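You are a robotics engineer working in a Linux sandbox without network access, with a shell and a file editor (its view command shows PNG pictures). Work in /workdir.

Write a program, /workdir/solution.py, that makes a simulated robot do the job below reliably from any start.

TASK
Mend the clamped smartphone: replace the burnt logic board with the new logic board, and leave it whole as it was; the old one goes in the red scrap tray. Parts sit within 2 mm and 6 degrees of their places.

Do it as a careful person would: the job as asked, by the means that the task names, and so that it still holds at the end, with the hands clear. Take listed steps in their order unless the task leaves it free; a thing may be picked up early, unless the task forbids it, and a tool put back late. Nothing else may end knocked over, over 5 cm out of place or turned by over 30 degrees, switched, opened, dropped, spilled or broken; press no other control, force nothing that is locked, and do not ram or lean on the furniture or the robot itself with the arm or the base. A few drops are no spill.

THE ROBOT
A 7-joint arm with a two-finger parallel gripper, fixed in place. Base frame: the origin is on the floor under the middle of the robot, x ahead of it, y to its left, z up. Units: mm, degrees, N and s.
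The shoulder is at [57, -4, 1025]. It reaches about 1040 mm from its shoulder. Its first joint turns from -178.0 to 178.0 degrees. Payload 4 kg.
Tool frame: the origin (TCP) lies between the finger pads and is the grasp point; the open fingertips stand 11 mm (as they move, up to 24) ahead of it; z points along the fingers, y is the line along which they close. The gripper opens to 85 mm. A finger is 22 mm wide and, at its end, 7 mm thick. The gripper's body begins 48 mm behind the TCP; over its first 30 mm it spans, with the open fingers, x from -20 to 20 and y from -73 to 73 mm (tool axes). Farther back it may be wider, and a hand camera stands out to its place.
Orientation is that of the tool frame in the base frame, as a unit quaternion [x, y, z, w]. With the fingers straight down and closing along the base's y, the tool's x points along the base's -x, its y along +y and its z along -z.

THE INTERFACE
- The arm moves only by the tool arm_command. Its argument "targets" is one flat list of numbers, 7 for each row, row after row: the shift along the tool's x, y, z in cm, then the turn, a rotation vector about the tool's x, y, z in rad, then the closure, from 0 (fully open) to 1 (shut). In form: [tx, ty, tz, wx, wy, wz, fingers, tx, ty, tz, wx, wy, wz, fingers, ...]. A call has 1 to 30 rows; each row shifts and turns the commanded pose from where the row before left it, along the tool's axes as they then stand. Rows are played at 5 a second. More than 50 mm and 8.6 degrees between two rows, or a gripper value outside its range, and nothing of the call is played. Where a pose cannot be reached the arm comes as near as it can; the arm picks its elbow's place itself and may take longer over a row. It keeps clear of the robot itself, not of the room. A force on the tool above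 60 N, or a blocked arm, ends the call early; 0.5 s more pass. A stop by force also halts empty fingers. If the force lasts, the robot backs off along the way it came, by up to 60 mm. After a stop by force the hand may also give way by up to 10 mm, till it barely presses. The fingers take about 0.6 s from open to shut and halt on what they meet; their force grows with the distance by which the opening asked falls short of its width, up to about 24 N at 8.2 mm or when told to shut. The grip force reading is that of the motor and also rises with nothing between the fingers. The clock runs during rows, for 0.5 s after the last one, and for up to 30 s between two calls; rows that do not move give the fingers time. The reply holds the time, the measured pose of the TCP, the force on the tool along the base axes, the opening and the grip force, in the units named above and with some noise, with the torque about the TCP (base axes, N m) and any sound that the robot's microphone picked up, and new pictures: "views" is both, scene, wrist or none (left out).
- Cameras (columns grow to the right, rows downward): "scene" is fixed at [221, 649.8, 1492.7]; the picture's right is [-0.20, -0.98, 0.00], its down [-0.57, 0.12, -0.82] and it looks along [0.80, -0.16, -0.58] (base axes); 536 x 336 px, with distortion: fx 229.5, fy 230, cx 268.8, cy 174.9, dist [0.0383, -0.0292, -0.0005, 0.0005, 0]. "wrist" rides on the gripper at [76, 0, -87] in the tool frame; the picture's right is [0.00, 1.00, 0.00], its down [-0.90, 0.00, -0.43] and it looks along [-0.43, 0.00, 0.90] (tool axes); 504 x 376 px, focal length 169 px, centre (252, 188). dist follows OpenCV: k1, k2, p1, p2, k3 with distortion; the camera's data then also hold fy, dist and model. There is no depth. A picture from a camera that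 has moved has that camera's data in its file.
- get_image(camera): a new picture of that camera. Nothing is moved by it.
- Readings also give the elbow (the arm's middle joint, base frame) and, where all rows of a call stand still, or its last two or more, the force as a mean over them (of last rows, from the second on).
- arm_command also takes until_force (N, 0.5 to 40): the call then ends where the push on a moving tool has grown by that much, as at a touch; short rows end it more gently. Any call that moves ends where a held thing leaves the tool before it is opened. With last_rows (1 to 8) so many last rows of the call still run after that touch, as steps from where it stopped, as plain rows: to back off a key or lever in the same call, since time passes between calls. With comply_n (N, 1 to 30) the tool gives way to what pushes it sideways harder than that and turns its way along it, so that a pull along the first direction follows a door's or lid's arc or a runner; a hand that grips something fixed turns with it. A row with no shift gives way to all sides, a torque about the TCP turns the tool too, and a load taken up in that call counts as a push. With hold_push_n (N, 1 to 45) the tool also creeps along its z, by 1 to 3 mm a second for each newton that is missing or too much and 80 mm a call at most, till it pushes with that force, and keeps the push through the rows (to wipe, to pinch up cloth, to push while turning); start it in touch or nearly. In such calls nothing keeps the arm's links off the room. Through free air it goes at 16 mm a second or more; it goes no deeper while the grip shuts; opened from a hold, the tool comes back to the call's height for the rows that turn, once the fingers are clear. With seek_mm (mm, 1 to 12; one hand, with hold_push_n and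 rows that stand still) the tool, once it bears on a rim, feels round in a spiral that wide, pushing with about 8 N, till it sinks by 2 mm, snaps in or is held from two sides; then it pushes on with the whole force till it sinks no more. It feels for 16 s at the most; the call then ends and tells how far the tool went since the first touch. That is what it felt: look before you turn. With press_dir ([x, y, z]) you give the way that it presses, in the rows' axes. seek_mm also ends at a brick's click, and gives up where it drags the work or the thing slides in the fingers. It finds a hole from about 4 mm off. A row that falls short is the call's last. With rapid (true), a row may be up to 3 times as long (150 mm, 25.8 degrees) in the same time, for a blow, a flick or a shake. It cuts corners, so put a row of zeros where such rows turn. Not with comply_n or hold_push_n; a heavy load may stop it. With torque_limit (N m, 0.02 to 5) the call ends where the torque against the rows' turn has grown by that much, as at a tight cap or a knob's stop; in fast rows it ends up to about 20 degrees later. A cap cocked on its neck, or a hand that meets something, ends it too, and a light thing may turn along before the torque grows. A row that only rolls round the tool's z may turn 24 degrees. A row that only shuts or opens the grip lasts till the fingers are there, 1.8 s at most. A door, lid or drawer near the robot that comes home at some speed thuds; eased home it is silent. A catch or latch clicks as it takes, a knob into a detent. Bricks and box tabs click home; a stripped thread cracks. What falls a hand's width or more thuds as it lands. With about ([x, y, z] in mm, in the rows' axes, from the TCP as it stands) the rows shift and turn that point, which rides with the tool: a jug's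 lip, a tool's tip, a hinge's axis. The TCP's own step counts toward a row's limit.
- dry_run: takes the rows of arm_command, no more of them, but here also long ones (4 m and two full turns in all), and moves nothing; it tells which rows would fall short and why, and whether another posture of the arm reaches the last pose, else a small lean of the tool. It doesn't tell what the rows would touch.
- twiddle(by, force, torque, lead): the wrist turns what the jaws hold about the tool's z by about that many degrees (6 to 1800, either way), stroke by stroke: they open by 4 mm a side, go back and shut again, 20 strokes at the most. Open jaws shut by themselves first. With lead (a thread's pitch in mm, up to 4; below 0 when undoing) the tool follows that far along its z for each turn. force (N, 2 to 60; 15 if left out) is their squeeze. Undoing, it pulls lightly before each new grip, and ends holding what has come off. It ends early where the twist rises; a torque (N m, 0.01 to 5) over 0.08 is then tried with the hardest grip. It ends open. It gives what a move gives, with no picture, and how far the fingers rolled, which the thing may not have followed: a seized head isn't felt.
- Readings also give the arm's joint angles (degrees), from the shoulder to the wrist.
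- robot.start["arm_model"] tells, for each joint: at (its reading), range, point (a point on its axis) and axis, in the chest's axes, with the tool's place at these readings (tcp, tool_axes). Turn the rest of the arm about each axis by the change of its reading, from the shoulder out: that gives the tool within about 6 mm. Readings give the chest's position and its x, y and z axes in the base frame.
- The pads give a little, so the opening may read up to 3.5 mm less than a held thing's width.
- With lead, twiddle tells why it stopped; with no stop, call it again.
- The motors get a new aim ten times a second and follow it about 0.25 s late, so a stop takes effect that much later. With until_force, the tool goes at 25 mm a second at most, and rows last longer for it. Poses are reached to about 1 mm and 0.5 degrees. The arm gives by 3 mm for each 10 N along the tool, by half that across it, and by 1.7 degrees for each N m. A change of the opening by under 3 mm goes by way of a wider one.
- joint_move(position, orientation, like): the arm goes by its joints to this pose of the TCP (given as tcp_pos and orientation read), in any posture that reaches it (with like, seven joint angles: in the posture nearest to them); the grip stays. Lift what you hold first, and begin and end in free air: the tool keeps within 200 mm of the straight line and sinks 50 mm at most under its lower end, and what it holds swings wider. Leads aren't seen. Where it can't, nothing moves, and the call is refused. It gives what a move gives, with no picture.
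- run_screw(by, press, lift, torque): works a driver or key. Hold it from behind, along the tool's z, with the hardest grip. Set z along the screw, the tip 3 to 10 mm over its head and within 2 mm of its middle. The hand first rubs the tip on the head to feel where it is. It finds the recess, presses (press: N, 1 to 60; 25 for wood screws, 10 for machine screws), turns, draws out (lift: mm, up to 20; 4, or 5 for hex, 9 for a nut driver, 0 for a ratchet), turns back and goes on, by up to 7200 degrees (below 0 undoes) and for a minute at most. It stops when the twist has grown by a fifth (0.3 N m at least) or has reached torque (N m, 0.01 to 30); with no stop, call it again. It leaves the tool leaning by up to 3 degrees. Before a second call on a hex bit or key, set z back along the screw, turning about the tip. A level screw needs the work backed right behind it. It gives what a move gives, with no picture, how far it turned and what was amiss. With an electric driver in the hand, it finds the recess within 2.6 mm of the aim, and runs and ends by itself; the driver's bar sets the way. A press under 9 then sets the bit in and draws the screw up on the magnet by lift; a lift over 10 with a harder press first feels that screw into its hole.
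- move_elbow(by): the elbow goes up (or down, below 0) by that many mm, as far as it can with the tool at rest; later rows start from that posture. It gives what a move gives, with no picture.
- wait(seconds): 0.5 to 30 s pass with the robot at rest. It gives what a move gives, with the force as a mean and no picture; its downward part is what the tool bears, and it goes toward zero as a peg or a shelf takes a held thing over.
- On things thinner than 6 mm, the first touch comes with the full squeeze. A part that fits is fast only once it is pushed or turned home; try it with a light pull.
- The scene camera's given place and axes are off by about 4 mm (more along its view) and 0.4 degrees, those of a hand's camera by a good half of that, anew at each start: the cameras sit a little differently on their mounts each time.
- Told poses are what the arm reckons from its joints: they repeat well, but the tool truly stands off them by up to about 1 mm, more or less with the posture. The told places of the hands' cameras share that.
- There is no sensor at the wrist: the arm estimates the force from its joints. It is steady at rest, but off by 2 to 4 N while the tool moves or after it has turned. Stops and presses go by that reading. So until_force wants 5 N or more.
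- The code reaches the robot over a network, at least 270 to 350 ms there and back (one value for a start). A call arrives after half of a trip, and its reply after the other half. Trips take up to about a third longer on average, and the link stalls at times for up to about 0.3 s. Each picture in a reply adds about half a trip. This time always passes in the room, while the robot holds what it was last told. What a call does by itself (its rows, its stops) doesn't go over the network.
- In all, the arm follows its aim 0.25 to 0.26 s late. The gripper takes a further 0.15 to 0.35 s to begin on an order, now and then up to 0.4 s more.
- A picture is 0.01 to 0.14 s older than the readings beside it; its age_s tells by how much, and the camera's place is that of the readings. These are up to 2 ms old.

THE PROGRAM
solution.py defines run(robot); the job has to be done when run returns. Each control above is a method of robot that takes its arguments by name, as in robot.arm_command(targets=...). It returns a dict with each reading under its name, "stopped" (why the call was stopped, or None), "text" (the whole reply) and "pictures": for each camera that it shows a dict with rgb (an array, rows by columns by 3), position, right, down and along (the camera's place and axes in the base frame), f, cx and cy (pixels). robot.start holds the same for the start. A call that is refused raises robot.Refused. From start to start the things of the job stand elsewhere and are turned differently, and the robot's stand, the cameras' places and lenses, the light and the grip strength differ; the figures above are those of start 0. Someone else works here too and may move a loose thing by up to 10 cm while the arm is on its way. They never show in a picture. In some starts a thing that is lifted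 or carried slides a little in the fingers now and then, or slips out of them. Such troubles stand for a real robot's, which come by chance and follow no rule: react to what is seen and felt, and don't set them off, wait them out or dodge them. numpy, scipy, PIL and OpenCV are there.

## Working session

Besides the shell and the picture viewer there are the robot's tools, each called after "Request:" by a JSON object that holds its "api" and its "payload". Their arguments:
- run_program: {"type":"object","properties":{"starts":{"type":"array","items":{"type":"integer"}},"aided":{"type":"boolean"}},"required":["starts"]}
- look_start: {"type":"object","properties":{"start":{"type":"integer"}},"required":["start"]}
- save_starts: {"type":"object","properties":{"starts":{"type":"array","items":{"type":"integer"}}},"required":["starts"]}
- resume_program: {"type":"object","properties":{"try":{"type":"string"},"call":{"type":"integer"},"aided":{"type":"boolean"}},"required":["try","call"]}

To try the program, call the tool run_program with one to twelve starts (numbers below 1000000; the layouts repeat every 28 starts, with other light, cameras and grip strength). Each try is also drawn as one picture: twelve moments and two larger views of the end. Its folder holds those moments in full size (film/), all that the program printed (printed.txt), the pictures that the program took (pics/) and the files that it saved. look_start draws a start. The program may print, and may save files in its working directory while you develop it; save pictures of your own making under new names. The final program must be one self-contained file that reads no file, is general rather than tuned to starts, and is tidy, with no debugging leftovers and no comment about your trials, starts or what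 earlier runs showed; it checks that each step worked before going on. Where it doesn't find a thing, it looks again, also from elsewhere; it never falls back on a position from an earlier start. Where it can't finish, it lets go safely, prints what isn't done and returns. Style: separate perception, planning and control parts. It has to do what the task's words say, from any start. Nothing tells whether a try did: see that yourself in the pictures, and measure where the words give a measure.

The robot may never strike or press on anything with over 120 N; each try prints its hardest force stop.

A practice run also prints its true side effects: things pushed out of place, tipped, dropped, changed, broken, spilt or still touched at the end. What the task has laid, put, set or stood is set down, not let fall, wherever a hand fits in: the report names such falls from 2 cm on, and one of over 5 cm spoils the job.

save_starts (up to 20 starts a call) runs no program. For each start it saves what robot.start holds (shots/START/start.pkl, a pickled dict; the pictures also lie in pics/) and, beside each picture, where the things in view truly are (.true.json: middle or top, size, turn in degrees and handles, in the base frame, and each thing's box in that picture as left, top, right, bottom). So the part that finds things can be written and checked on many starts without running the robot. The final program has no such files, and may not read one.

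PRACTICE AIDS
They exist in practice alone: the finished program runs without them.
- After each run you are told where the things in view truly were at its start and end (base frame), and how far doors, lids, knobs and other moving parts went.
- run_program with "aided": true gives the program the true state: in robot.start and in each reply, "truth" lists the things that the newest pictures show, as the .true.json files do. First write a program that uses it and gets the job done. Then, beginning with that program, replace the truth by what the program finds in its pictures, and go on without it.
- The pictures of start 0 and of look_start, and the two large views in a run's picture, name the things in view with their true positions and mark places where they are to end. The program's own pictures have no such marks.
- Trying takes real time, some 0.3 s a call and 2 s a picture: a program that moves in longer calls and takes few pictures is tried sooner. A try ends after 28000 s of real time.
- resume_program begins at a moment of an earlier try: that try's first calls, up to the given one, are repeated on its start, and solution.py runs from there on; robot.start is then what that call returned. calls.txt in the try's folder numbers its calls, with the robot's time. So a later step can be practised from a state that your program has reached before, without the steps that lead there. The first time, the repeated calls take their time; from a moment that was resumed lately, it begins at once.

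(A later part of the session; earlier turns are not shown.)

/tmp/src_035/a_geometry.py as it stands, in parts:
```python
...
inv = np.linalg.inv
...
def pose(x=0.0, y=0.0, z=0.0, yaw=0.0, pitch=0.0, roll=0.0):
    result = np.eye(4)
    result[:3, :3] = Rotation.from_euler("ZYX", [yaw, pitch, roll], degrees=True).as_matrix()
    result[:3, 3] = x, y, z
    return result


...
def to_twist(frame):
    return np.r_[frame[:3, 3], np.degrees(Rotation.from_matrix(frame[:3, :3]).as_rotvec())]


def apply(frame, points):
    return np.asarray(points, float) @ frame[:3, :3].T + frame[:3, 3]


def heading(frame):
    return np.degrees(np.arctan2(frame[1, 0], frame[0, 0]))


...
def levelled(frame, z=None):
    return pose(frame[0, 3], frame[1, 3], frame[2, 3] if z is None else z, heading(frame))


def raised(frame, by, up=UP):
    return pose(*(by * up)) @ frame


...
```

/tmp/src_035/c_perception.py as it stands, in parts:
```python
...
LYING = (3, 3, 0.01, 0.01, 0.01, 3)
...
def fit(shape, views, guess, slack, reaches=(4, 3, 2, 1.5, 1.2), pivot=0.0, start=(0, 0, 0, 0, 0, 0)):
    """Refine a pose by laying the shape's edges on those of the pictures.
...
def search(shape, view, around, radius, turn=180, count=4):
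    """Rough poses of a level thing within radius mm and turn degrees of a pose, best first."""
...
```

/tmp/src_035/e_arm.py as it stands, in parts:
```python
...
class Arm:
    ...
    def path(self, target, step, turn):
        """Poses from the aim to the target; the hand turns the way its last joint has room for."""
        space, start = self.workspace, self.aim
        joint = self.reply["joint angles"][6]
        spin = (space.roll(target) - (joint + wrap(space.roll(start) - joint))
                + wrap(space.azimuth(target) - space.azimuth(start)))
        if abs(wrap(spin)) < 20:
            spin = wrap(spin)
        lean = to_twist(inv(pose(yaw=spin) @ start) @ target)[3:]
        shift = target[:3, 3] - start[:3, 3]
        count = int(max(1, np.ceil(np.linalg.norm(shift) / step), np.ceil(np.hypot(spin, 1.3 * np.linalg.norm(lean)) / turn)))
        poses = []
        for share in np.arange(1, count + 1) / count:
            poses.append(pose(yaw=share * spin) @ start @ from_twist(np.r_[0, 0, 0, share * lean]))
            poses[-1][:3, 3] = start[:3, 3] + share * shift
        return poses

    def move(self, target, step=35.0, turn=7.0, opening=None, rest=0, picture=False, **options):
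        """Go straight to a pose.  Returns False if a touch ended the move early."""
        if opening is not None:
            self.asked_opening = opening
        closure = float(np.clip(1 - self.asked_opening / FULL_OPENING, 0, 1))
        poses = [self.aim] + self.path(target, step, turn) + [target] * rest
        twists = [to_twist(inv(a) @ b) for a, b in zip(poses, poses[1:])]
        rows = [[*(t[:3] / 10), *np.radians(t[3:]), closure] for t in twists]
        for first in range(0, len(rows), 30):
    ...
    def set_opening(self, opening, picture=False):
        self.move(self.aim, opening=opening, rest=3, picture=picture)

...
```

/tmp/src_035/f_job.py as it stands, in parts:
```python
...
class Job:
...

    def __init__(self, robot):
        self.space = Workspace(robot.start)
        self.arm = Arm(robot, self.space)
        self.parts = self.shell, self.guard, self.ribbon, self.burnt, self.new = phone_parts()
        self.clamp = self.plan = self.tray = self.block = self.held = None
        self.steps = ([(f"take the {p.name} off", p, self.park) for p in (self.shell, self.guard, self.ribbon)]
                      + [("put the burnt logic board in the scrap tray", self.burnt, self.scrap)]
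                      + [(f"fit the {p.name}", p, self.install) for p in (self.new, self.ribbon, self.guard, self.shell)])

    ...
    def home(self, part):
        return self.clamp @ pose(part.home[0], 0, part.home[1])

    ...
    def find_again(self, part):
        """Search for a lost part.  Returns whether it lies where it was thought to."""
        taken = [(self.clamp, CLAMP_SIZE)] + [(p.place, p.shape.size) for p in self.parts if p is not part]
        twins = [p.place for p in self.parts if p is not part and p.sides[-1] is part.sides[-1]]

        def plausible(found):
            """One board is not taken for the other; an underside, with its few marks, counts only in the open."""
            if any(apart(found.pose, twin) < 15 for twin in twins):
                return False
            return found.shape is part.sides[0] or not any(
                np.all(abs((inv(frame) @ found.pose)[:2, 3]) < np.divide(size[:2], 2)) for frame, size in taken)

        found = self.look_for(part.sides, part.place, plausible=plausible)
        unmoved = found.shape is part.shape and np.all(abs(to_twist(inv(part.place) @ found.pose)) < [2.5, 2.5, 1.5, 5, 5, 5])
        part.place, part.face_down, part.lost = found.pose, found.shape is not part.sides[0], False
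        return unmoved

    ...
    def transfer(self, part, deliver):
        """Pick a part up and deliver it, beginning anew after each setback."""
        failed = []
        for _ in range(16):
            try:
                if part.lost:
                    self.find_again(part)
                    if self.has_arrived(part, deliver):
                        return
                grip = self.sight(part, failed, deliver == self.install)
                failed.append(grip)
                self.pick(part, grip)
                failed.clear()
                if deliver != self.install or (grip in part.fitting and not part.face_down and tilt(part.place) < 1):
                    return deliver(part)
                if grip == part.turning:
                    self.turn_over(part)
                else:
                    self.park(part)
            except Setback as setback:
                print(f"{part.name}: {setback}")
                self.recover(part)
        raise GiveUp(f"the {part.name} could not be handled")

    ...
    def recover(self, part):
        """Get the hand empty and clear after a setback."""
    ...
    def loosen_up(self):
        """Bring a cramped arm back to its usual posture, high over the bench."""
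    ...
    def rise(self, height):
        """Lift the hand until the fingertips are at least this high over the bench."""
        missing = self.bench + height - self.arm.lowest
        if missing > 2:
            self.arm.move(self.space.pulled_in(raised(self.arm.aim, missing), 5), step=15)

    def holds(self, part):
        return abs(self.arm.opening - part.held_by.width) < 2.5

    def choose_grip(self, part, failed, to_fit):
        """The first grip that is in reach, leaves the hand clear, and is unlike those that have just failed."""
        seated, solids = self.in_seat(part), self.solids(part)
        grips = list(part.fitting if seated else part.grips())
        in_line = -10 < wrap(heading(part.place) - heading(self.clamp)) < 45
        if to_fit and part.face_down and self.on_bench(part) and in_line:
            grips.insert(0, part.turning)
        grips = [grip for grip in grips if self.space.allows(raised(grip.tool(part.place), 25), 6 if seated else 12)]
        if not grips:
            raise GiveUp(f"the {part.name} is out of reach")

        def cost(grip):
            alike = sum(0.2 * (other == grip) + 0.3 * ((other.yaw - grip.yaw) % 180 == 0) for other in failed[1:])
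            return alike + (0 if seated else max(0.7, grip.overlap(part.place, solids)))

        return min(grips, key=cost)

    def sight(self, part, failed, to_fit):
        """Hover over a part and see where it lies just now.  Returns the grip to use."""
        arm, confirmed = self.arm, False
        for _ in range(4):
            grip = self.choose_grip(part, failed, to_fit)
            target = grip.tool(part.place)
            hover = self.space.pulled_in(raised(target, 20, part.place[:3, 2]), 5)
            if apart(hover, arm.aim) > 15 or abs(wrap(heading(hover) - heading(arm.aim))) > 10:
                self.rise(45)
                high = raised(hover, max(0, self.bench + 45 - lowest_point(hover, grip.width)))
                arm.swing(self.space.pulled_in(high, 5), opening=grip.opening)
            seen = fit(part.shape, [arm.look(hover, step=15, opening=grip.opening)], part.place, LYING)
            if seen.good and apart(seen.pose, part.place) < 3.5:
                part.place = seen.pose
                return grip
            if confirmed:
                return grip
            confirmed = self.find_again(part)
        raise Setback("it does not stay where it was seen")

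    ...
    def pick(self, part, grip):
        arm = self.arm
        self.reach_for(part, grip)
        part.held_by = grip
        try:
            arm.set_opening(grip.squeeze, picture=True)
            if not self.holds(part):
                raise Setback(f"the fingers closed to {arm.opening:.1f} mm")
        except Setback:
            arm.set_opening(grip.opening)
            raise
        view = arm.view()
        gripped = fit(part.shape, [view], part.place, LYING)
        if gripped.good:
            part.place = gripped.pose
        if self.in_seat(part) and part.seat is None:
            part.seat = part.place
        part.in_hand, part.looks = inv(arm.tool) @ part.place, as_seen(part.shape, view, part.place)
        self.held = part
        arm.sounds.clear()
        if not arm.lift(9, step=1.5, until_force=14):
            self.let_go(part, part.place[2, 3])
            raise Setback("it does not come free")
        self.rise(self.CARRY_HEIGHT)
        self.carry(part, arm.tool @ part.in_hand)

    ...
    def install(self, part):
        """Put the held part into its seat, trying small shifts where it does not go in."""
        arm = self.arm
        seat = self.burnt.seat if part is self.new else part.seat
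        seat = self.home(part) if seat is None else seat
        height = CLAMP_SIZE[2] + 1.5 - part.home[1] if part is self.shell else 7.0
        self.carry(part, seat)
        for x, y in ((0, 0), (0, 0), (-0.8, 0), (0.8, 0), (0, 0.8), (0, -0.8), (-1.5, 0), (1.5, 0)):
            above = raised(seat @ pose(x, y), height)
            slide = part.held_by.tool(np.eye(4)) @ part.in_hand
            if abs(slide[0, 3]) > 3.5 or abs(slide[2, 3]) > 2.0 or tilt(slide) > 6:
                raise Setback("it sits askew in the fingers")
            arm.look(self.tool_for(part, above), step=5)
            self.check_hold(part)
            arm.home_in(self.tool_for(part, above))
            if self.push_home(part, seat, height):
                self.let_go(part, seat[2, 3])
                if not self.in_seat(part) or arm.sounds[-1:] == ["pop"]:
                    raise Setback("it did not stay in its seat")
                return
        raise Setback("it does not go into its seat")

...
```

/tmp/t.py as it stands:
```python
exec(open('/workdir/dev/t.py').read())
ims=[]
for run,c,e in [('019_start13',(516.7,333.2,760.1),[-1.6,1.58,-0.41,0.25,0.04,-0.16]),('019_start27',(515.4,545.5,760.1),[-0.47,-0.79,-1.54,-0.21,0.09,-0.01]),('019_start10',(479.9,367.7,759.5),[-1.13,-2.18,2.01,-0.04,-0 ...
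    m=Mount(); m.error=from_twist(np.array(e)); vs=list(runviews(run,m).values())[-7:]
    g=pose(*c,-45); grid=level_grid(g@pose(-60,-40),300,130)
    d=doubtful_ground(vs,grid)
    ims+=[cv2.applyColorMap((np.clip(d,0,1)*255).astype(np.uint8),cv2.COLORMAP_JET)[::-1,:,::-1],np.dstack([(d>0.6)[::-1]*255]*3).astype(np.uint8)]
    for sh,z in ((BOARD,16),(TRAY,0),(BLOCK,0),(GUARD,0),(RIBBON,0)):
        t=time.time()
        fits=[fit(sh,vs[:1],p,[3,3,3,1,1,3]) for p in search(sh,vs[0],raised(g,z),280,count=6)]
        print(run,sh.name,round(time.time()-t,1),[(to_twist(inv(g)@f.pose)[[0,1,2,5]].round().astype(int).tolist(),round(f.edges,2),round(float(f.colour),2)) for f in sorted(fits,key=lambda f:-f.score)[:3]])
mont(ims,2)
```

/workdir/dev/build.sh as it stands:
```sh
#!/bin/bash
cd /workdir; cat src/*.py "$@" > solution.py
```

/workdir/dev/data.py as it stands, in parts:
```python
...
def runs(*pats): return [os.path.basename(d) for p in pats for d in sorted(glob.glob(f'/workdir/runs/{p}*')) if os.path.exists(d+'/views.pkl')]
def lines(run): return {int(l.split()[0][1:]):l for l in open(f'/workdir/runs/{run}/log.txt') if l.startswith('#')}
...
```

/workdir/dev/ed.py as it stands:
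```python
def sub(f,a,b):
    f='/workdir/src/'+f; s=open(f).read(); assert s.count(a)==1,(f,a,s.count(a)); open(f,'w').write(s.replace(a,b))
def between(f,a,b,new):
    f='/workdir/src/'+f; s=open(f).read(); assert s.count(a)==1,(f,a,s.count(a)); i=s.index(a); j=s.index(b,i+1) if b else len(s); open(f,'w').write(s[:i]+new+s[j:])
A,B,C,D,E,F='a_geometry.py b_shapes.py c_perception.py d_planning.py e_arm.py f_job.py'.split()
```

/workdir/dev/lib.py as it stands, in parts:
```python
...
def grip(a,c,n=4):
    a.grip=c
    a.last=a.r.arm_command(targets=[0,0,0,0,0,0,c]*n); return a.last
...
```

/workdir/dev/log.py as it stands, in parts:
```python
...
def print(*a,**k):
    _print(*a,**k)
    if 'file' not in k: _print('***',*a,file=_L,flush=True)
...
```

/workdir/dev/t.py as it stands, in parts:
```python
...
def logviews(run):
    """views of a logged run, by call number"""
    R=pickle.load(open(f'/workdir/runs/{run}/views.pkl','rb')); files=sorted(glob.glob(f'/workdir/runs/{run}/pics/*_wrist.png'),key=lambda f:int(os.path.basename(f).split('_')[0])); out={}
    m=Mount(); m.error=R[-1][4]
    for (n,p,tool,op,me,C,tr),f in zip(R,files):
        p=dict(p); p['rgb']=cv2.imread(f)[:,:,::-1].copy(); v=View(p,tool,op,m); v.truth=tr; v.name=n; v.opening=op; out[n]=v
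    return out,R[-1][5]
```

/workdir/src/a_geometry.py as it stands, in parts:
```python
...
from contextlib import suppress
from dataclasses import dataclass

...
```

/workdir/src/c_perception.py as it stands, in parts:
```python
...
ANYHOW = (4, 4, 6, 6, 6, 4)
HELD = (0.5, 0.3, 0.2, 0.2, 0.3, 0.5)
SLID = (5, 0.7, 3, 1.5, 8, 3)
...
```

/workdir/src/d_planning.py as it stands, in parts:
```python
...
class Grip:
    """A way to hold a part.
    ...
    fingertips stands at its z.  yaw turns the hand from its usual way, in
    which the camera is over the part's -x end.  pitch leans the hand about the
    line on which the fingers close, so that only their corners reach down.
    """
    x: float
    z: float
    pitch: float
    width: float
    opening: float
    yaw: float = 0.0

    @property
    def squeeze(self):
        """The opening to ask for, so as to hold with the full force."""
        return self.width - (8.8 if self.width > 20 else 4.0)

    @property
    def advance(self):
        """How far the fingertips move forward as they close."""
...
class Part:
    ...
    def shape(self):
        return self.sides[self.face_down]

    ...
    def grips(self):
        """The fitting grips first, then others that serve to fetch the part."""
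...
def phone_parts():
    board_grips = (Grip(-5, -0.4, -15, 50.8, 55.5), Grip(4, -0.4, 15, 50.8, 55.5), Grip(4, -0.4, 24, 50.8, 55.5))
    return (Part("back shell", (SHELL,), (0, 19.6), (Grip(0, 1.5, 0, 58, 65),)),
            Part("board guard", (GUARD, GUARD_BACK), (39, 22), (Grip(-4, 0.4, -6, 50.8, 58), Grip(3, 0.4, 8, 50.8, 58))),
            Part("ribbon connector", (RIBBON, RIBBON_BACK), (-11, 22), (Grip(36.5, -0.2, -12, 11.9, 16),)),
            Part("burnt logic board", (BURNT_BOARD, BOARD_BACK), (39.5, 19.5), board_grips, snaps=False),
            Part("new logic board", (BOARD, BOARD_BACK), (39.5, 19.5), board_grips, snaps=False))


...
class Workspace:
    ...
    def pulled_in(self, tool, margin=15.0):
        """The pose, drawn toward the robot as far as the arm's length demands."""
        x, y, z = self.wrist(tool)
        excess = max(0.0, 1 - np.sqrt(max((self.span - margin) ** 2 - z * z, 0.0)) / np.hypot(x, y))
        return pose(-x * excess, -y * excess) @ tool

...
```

```bash
cd /workdir && cat > /tmp/a.py <<'E'
exec(open('/workdir/dev/data.py').read())
P={p.name:p for p in phone_parts()}
order=['back shell','board guard','ribbon connector','burnt logic board']
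R={}
for run in runs('033','034','035','036'):
    V,C=logviews(run); L=lines(run); seen=set(); lastsight=None
    for n,v in V.items():
        if 'sight<' in L[n]: lastsight=v
        if 'set_opening<pick' in L[n] and lastsight is not None:
            tip=apply(inv(C),apply(v.tool,[0,0,22]))
            name={58:'back shell',12:'ribbon connector'}.get(round(v.opening))
            if name is None and abs(v.opening-50.8)<1: name='board guard' if 'ribbon connector' not in seen else 'burnt logic board'
            if name is None or name in seen or abs(tip[1])>3 or abs(tip[0])>50: continue
            seen.add(name); p=P[name]; home=C@pose(p.home[0],0,p.home[1])
            s=fit(p.shape,[lastsight],home,LYING).pose
            out=[s]
            out.append(fit(p.shape,[v],s,LYING).pose)
            out.append(fit(p.shape,[v],s,(1.5,1.5,.01,.01,.01,.5),reaches=(2,1.5,1.2)).pose)
            out.append(fit(p.shape,[v],s,(1.5,1.5,.01,.01,.01,.2),reaches=(3,2,1.5,1.2)).pose)
            out.append(fit(p.shape,[v],s,(1.5,1.5,.01,.01,.01,.1),reaches=(3,2,1.5,1.2)).pose)
            R.setdefault(name,[]).append([to_twist(inv(home)@o)[[0,1,5]] for o in out])
for k,a in R.items():
    a=np.array(a); print(k,len(a))
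    for i in range(a.shape[1]): print('   ',i,a[:,i].mean(0),a[:,i].std(0),abs(a[:,i]).max(0))
E
time python3 /tmp/a.py; cat > /tmp/b.py <<'E'
import re,glob,numpy as np
rows=[]
for d in sorted(glob.glob('/workdir/runs/03[3-6]*')):
    L=[l for l in open(d+'/log.txt')]; 
    i=[k for k,l in enumerate(L) if 'grip burnt' in l]
    if not i: continue
    seq=[]
    for l in L[i[0]:]:
        if l.startswith('#'):
            w=float(re.search(r' w([\d.]+)',l).group(1)); low=float(re.search(r'low([\d.-]+)',l).group(1)); y=float(re.search(r'tip\[([^]]*)\]',l).group(1).split()[1])
            if 'home_in' in l: seq=[(w,low,y)]
            elif 'reach_for' in l or 'set_opening<pick' in l: seq.append((w,low,y))
            if 'set_opening<pick' in l: break
    print(d[-11:],' '.join(f'{w}/{low}/{y}' for w,low,y in seq))
E
python3 /tmp/b.py
```

```text
back shell 35
    0 [ 0.32  0.15 -0.09] [0.33 0.21 0.08] [0.84 0.65 0.22]
    1 [ 0.25  0.14 -0.03] [0.3  0.23 0.11] [1.03 0.61 0.23]
    2 [ 0.25  0.14 -0.04] [0.3  0.24 0.1 ] [1.03 0.59 0.22]
    3 [ 0.25  0.13 -0.06] [0.31 0.22 0.09] [1.03 0.56 0.2 ]
    4 [ 0.25  0.12 -0.08] [0.31 0.21 0.08] [1.02 0.53 0.21]
board guard 35
    0 [0.52 0.19 0.22] [0.27 0.23 0.23] [1.22 0.57 0.66]
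    1 [0.55 0.23 0.32] [0.24 0.3  0.25] [1.   0.93 0.89]
    2 [0.55 0.23 0.28] [0.24 0.3  0.21] [0.99 0.92 0.71]
    3 [0.55 0.23 0.23] [0.24 0.29 0.22] [1.   0.92 0.65]
    4 [0.55 0.23 0.22] [0.25 0.29 0.23] [1.01 0.92 0.66]
ribbon connector 35
    0 [ 0.33 -0.05 -0.01] [0.37 0.23 0.15] [1.08 0.84 0.41]
    1 [0.3  0.01 0.1 ] [0.31 0.25 0.4 ] [0.98 0.52 1.31]
    2 [ 0.31 -0.01  0.04] [0.3  0.28 0.27] [0.98 0.98 0.72]
    3 [ 0.31 -0.02  0.  ] [0.3  0.29 0.15] [0.98 1.   0.44]
    4 [ 0.31 -0.03 -0.  ] [0.3  0.29 0.15] [0.98 1.01 0.42]
burnt logic board 33
    0 [0.28 0.22 0.19] [0.33 0.38 0.4 ] [0.79 0.86 1.72]
    1 [0.45 0.27 0.51] [0.37 0.35 0.72] [1.09 1.06 2.63]
    2 [0.37 0.21 0.23] [0.44 0.35 0.37] [1.1  0.92 1.67]
    3 [0.43 0.19 0.19] [0.38 0.34 0.38] [1.09 0.88 1.71]
    4 [0.43 0.2  0.19] [0.38 0.35 0.4 ] [1.08 0.87 1.71]
033_start12 55.6/26.8/-0.5 55.6/18.9/-0.2 55.9/18.8/0.1 55.6/19.3/-0.5 50.8/19.5/-0.2
033_start15 55.3/25.5/0.9 55.3/19.4/1.1 55.6/19.4/1.2 55.3/20.1/0.8 50.8/19.8/0.6
033_start19 55.6/26.3/0.4 55.9/18.8/0.4 55.9/18.7/0.3 55.9/18.7/0.3 50.7/19.5/0.3
033_start20 55.6/25.5/0.1 55.6/19.2/0.7 56.0/19.1/1.0 55.6/19.1/0.8 50.8/19.5/0.2
033_start21 55.5/26.4/-0.2 55.5/19.0/0.4 56.1/19.0/0.4 55.5/19.6/-0.0 50.7/19.5/0.2
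033_start23 55.5/25.7/0.3 55.5/19.3/0.2 55.9/19.2/0.4 55.5/19.2/-0.0 50.9/19.5/0.3
033_start24 55.6/26.3/-0.2 55.6/19.6/0.9 56.0/19.6/1.1 55.6/20.3/0.5 50.8/19.7/0.2
033_start25 55.5/26.3/0.6 55.5/19.2/0.3 56.1/19.2/0.5 55.5/20.0/0.3 50.7/19.8/-0.2
033_start26 55.7/25.2/-0.3 55.7/19.0/0.2 55.9/18.8/0.3 55.7/18.9/-0.0 50.9/19.2/0.1
033_start27 55.2/25.7/-0.3 55.6/19.2/-0.3 55.6/19.1/-0.4 55.6/19.1/-0.4 50.8/20.3/0.0
034_start18 55.7/26.0/0.5 55.7/18.9/0.9 55.9/18.9/1.1 55.7/19.6/1.2 50.8/19.3/1.0
034_start25 55.5/26.3/-0.4 55.5/18.8/-0.0 55.5/18.7/-0.1 55.5/19.5/-0.9 50.7/19.4/0.0
034_start27 55.6/25.6/-0.9 55.6/19.3/-0.2 55.6/19.2/-0.2 55.6/19.6/-0.5 50.8/19.5/0.0
034_start28 55.5/25.7/0.6 55.5/19.3/1.3 56.1/19.3/1.5 55.5/19.8/1.3 50.8/19.4/0.8
034_start29 55.7/26.0/0.5 55.7/18.8/0.4 55.9/18.8/0.5 55.7/19.3/0.1 50.8/19.4/0.4
034_start30 55.6/25.7/0.8 55.6/19.5/1.0 56.0/19.5/1.2 55.6/20.0/0.8 50.8/19.5/0.8
034_start31 55.6/25.7/0.3 55.6/18.9/0.3 55.9/18.7/0.5 55.6/18.9/0.3 50.8/19.5/0.4
034_start32 55.3/25.6/-0.3 55.3/19.0/0.3 55.6/19.0/0.3 55.3/19.8/-0.0 50.8/19.4/0.2
034_start33 55.6/26.1/0.5 55.6/19.2/0.2 56.0/19.1/0.5 55.6/19.2/0.2 50.8/19.7/0.3
034_start34 55.6/26.2/0.8 55.9/19.2/0.9 56.4/19.1/1.2 55.9/19.2/0.9 54.8/19.1/1.0
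034_start35 56.1/25.9/0.3 56.1/18.6/0.1 56.4/18.4/0.2 56.1/19.4/0.4 50.7/19.5/0.3
035_start35 55.2/26.1/-0.4 55.2/19.0/-0.5 55.2/18.9/-0.4 55.5/19.0/-0.7 50.7/19.5/-0.2
035_start36 55.5/26.1/-0.8 56.1/19.1/-0.4 56.1/19.1/-0.5 56.1/19.1/-0.5 50.8/19.8/-0.6
035_start37 55.8/25.9/0.0 55.8/19.3/0.8 56.2/19.2/0.9 55.8/19.7/0.4 50.7/19.4/0.4
035_start38 55.5/26.4/-0.0 55.5/19.2/0.9 56.1/19.2/1.0 55.5/19.8/0.7 50.7/19.3/0.7
035_start39 56.0/26.0/1.2 56.0/19.2/0.7 56.4/19.2/0.8 56.0/20.0/0.4 50.8/19.7/0.8
035_start40 55.8/25.9/-0.4 55.8/19.4/-0.2 56.2/19.4/-0.1 55.8/20.2/-0.6 50.7/19.7/-0.6
035_start41 55.6/25.8/0.6 55.6/19.2/0.2 55.9/19.2/0.4 55.6/20.0/0.2 50.8/19.6/0.1
035_start42 55.3/25.6/0.9 55.6/19.2/0.3 56.0/18.8/0.1 55.6/19.0/-0.1 50.8/19.5/0.2
035_start43 55.7/26.0/-0.6 55.9/19.0/-0.2 55.9/18.9/-0.1 55.9/18.9/-0.2 50.9/19.5/-0.6
035_start44 55.2/25.9/0.6 55.6/19.4/0.2 56.0/19.1/0.2 56.0/19.1/0.2 50.8/19.7/0.4
035_start45 55.6/26.1/0.0 55.9/18.8/0.3 56.4/18.8/0.3 55.6/19.2/0.2 50.8/19.4/0.2
035_start46 55.6/26.6/-0.2 55.9/19.2/0.1 56.4/19.2/0.3 55.9/19.3/0.0 55.9/19.0/-0.2
036_start47 55.6/26.0/0.5 55.6/18.9/0.2 56.0/18.8/0.3 55.6/19.6/0.3 50.8/19.4/0.2
036_start48 55.7/25.9/0.5 55.7/19.0/0.6 55.9/18.9/0.8 55.7/19.9/0.4 50.8/19.8/0.6
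036_start49 55.8/26.0/0.8 55.8/19.2/0.7 56.2/19.2/0.8 55.8/20.0/0.8 50.7/19.5/0.6
036_start50 55.7/25.5/0.1 55.7/19.6/0.2 56.4/19.1/-0.2 56.9/19.2/-0.3 57.1/18.8/-0.3
036_start51 55.5/26.7/0.8 55.5/18.7/0.4 55.9/18.6/0.6 55.5/19.2/0.4 50.7/19.0/0.7
036_start52 55.8/26.2/0.7 56.2/19.2/0.2 56.6/19.2/0.2 55.8/20.0/0.2 50.7/19.7/0.2
036_start53 55.4/26.0/0.4 55.4/19.2/0.3 56.2/19.2/0.5 55.4/19.8/0.4 50.8/19.5/0.3
036_start54 55.6/26.2/0.4 55.6/19.1/0.0 56.0/19.0/0.2 55.6/19.1/0.0 53.6/19.2/-0.2
036_start55 55.6/25.5/0.5 55.6/19.3/1.3 56.0/19.3/1.5 55.6/19.9/0.9 50.8/19.6/0.4
036_start56 55.3/26.2/0.9 55.3/19.3/1.1 55.6/19.3/1.4 55.3/19.8/1.0 50.8/19.7/0.4
036_start57 55.2/26.0/-0.0 55.6/18.8/-0.2 55.6/18.7/-0.1 55.2/19.1/-0.4 50.8/19.4/-0.0
036_start58 56.0/25.9/0.1 57.5/18.9/-0.4 57.5/18.8/-0.4 57.2/18.8/-0.4 55.5/19.7/-0.0
real	0m46.532s
user	0m41.371s
sys	0m2.782s
```

```bash
cd /workdir && cat > /tmp/e.py <<'E'
exec(open('/workdir/dev/ed.py').read())
sub(A,'from dataclasses import dataclass','from dataclasses import dataclass, field, replace')
sub(D,'''    opening: float
    yaw: float = 0.0
''','''    opening: float = field(compare=False)
    yaw: float = 0.0

    @property
    def snug(self):
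        """The grip for use in the phone, where fingers that reach its floor must stay inside its rim."""
        return replace(self, opening=self.width + 3.8) if self.z < 0 else self
''')
sub(D,'''(Grip(-5, -0.4, -15, 50.8, 55.5), Grip(4, -0.4, 15, 50.8, 55.5), Grip(4, -0.4, 24, 50.8, 55.5))''',
 '''tuple(Grip(x, -0.4, pitch, 50.8, 57) for x, pitch in ((-5, -15), (4, 15), (4, 24)))''')
sub(F,'''list(part.fitting if seated else part.grips())''','''[grip.snug for grip in part.fitting] if seated else list(part.grips())''')
sub(C,'''HELD = (''','''GRIPPED = (1.5, 1.5, 0.01, 0.01, 0.01, 0.3)
HELD = (''')
sub(F,'''        gripped = fit(part.shape, [view], part.place, LYING)
''','''        gripped = fit(part.shape, [view], part.place, GRIPPED, reaches=(3, 2, 1.5, 1.2))
''')
sub(F,'''            part.seat = part.place
''','''            part.seat = part.place = pose(*part.place[:3, 3], heading(self.clamp))
''')
sub(F,'''            arm.set_opening(grip.opening)
            raise
''','''            arm.set_opening(max(grip.opening, arm.opening + 3))
            raise
''')
sub(F,'''        for x, y in ((0, 0), (0, 0), (-0.8, 0), (0.8, 0), (0, 0.8), (0, -0.8), (-1.5, 0), (1.5, 0)):
            above = raised(seat @ pose(x, y), height)
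''','''        for x, y, yaw in self.NUDGES:
            above = raised(seat @ pose(x, y, 0, yaw), height)
''')
sub(F,'''
    def __init__(self, robot):
''','''    # Shifts and turns with which a part is offered to its seat.
    NUDGES = [(0, 0, 0), (0, 0, 0), (-0.8, 0, 0), (0.8, 0, 0), (0, 0.8, 0), (0, -0.8, 0),
              (0, 0, -1.5), (0, 0, 1.5), (-1.5, 0, 0), (1.5, 0, 0)]

    def __init__(self, robot):
''')
between(F,'''        failed = []
''','''                if part.lost:''','''        tried = []
        for attempt in range(16):
            try:
                if attempt:
                    self.recover(part)
''')
sub(F,'''                grip = self.sight(part, failed, deliver == self.install)
                failed.append(grip)
                self.pick(part, grip)
                failed.clear()
''','''                grip = self.sight(part, tried, deliver == self.install)
                self.pick(part, grip)
                tried.clear()
''')
sub(F,'''                print(f"{part.name}: {setback}")
                self.recover(part)
        raise''','''                print(f"{part.name}: {setback}")
        raise''')
sub(F,'''    def sight(self, part, failed, to_fit):
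        """Hover over a part and see where it lies just now.  Returns the grip to use."""''','''    def sight(self, part, tried, to_fit):
        """Hover over a part and see where it lies just now.  Returns the grip to use, and notes it as tried."""''')
sub(F,'''            grip = self.choose_grip(part, failed, to_fit)
''','''            grip = self.choose_grip(part, tried, to_fit)
            tried.append(grip)
''')
sub(F,'''            confirmed = self.find_again(part)
''','''            tried.pop()
            confirmed = self.find_again(part)
''')
sub(E,'''        return poses

''','''        return [space.pulled_in(between, 2) for between in poses[:-1]] + poses[-1:]

''')
E
python3 /tmp/e.py; sed -i 's/step=35.0/step=32.0/' src/e_arm.py; sed -n '/def transfer/,/def rise/p' src/f_job.py
```

```text
    def transfer(self, part, deliver):
        """Pick a part up and deliver it, beginning anew after each setback."""
        tried = []
        for attempt in range(16):
            try:
                if attempt:
                    self.recover(part)
                if part.lost:
                    self.find_again(part)
                    if self.has_arrived(part, deliver):
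                        return
                grip = self.sight(part, tried, deliver == self.install)
                self.pick(part, grip)
                tried.clear()
                if deliver != self.install or (grip in part.fitting and not part.face_down and tilt(part.place) < 1):
                    return deliver(part)
                if grip == part.turning:
                    self.turn_over(part)
                else:
                    self.park(part)
            except Setback as setback:
                print(f"{part.name}: {setback}")
        raise GiveUp(f"the {part.name} could not be handled")

    def has_arrived(self, part, deliver):
        """Whether a part that left the fingers early is, all the same, where it was to go."""
        if deliver == self.install:
            return self.in_seat(part) and self.arm.sounds[-1:] == ["snap"]
        return self.in_tray(part) if deliver == self.scrap else self.on_bench(part)

    def recover(self, part):
        """Get the hand empty and clear after a setback."""
        for _ in range(3):
            if self.held and self.holds(part):
                try:
                    self.loosen_up()
                    self.rise(self.CARRY_HEIGHT)
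                    return self.park(part)
                except Setback as setback:
                    print(f"{part.name}: {setback}")
        if self.held and self.holds(part):
            raise GiveUp(f"the {part.name} could not be set down")
        if self.held:
            part.place, part.lost = levelled(self.arm.tool @ part.in_hand, self.bench), True
            self.held = None
        self.loosen_up()
        self.rise(55)

    def loosen_up(self):
        """Bring a cramped arm back to its usual posture, high over the bench."""
        if not self.arm.cramped:
            return
        for _ in range(4):
            with suppress(Setback):
                self.rise(160)
        x, y, _ = self.arm.tool[:3, 3]
        self.arm.unfold(self.space.pulled_in(pointing_down(x, y, self.bench + 220, heading(self.clamp) + 180), 40))

    def rise(self, height):
```

```bash
cd /workdir && cat > /tmp/e.py <<'E'
exec(open('/workdir/dev/ed.py').read())
sub(F,'''                    self.recover(part)
                if part.lost:
                    self.find_again(part)
                    if self.has''','''                    self.recover(part)
                    if self.has''')
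sub(F,'''"""Whether a part that left the fingers early is, all the same, where it was to go."""''','''"""Whether a part is, in spite of a setback, where it was to go."""''')
between(F,'''    def recover(self, part):''','''    def loosen_up''','''    def recover(self, part):
        """Get the hand empty and clear, and find the part if it has got away."""
        if self.held and not self.holds(part):
            part.place, part.lost = levelled(self.arm.tool @ part.in_hand, self.bench), True
            self.held = None
        self.loosen_up()
        self.rise(self.CARRY_HEIGHT if self.held else 55)
        if self.held:
            self.park(part)
        elif part.lost:
            self.find_again(part)

''')
sub(F,'''    def choose_grip(self, part, failed, to_fit):''','''    def choose_grip(self, part, tried, to_fit):''')
sub(F,'''for other in failed[1:])''','''for other in tried[1:])''')
sub(F,'''        else:
            self.find_again(part)

    def park''','''        else:
            self.find_again(part)

    def park''')
sub(F,'''        """Search for a lost part.  Returns whether it lies where it was thought to."""
''','''        """Search for a lost part.  Returns whether it lies where it was thought to."""
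        part.lost = True
''')
E
python3 /tmp/e.py; dev/build.sh dev/log.py && python3 -c "import solution"; rm -f log.txt; python3 dev/sum.py 036 | cut -c1-260
```

```text
036_start47 t377.7 shell @-181,-52 | guard @-225,26 | conne @32,-71 | tray @163,-18 | board | conne | guard | shell 
036_start48 t458.9 shell @-180,-42 | guard @-262,36 | conne @32,-71 | tray @164,-18 | board | conne | guard | shell #186:H[-0.9,0.1,-4.6,-0.3,0.2,0.4] #186!back shell: it sits askew in the fingers #188!back shell: SLIP @-181,-42 
036_start49 t498.7 shell #37!back shell: SLIP @-180,-27 | guard @-278,-2 | conne @33,-71 | tray @163,-18 | board #146:H[-0.7,-0.1,0.5,0.3,-3.1,0.7] | conne | guard | shell 
036_start50 t199.5 shell @-181,-48 | guard @-30,-87 | conne @92,-71 #95!burnt logic board: the fingers closed to 57.1 mm #97!stopped: SLIP #97!not done: put the burnt logic board in the scrap tray; fit the new
036_start51 t487.6 shell @-180,-66 | guard @-244,12 | conne @32,-71 | tray @164,-17 | board | conne #154!board guard: the arm fell short of a pose #157!board guard: the arm fell short of a pose #160!board guard: the arm fell short of a pose #163!board guard: t
036_start52 t370.4 shell @-272,-68 | guard @-129,-75 | conne @32,-71 | tray @163,-18 | board | conne | guard | shell 
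036_start53 t401.3 shell @-45,-87 | guard @-269,-21 | conne @-250,-75 | tray @164,-19 | board | conne | guard | shell 
036_start54 t397.0 shell @-179,-54 | guard @-278,-1 | conne @33,-71 | tray #85!burnt logic board: the fingers closed to 53.6 mm @164,-19 | board | conne | guard | shell 
036_start55 t389.9 shell @-1,-87 | guard @97,-84 | conne @-76,-102 | tray #94:H[1.7,0.3,-0.5,0.2,0.1,1.2] @159,-19 | boardx3 | conne | guard | shell 
036_start56 t368.4 shell @-280,1 | guard @16,-87 | conne @-27,-71 | tray @161,-19 | board | conne | guard | shell 
036_start57 t2278.7 shell @-180,-48 | guard @-56,-87 | conne #74!ribbon connector: SLIP | tray #89:H[1.7,0.5,-1.4,0.4,0.4,1.4] @161,-18 | boardx107 #167!new logic board: it does not go into its seat @-266,30 #249!new logic board: it does not go into its seat @
036_start58 t269.4 shell #30!back shell: SLIP @-179,-49 | guard @-276,-29 | conne @33,-73 #104!burnt logic board: the fingers closed to 55.5 mm #106!stopped: SLIP #106!not done: put the burnt logic board in the scrap tray; fit the new
```

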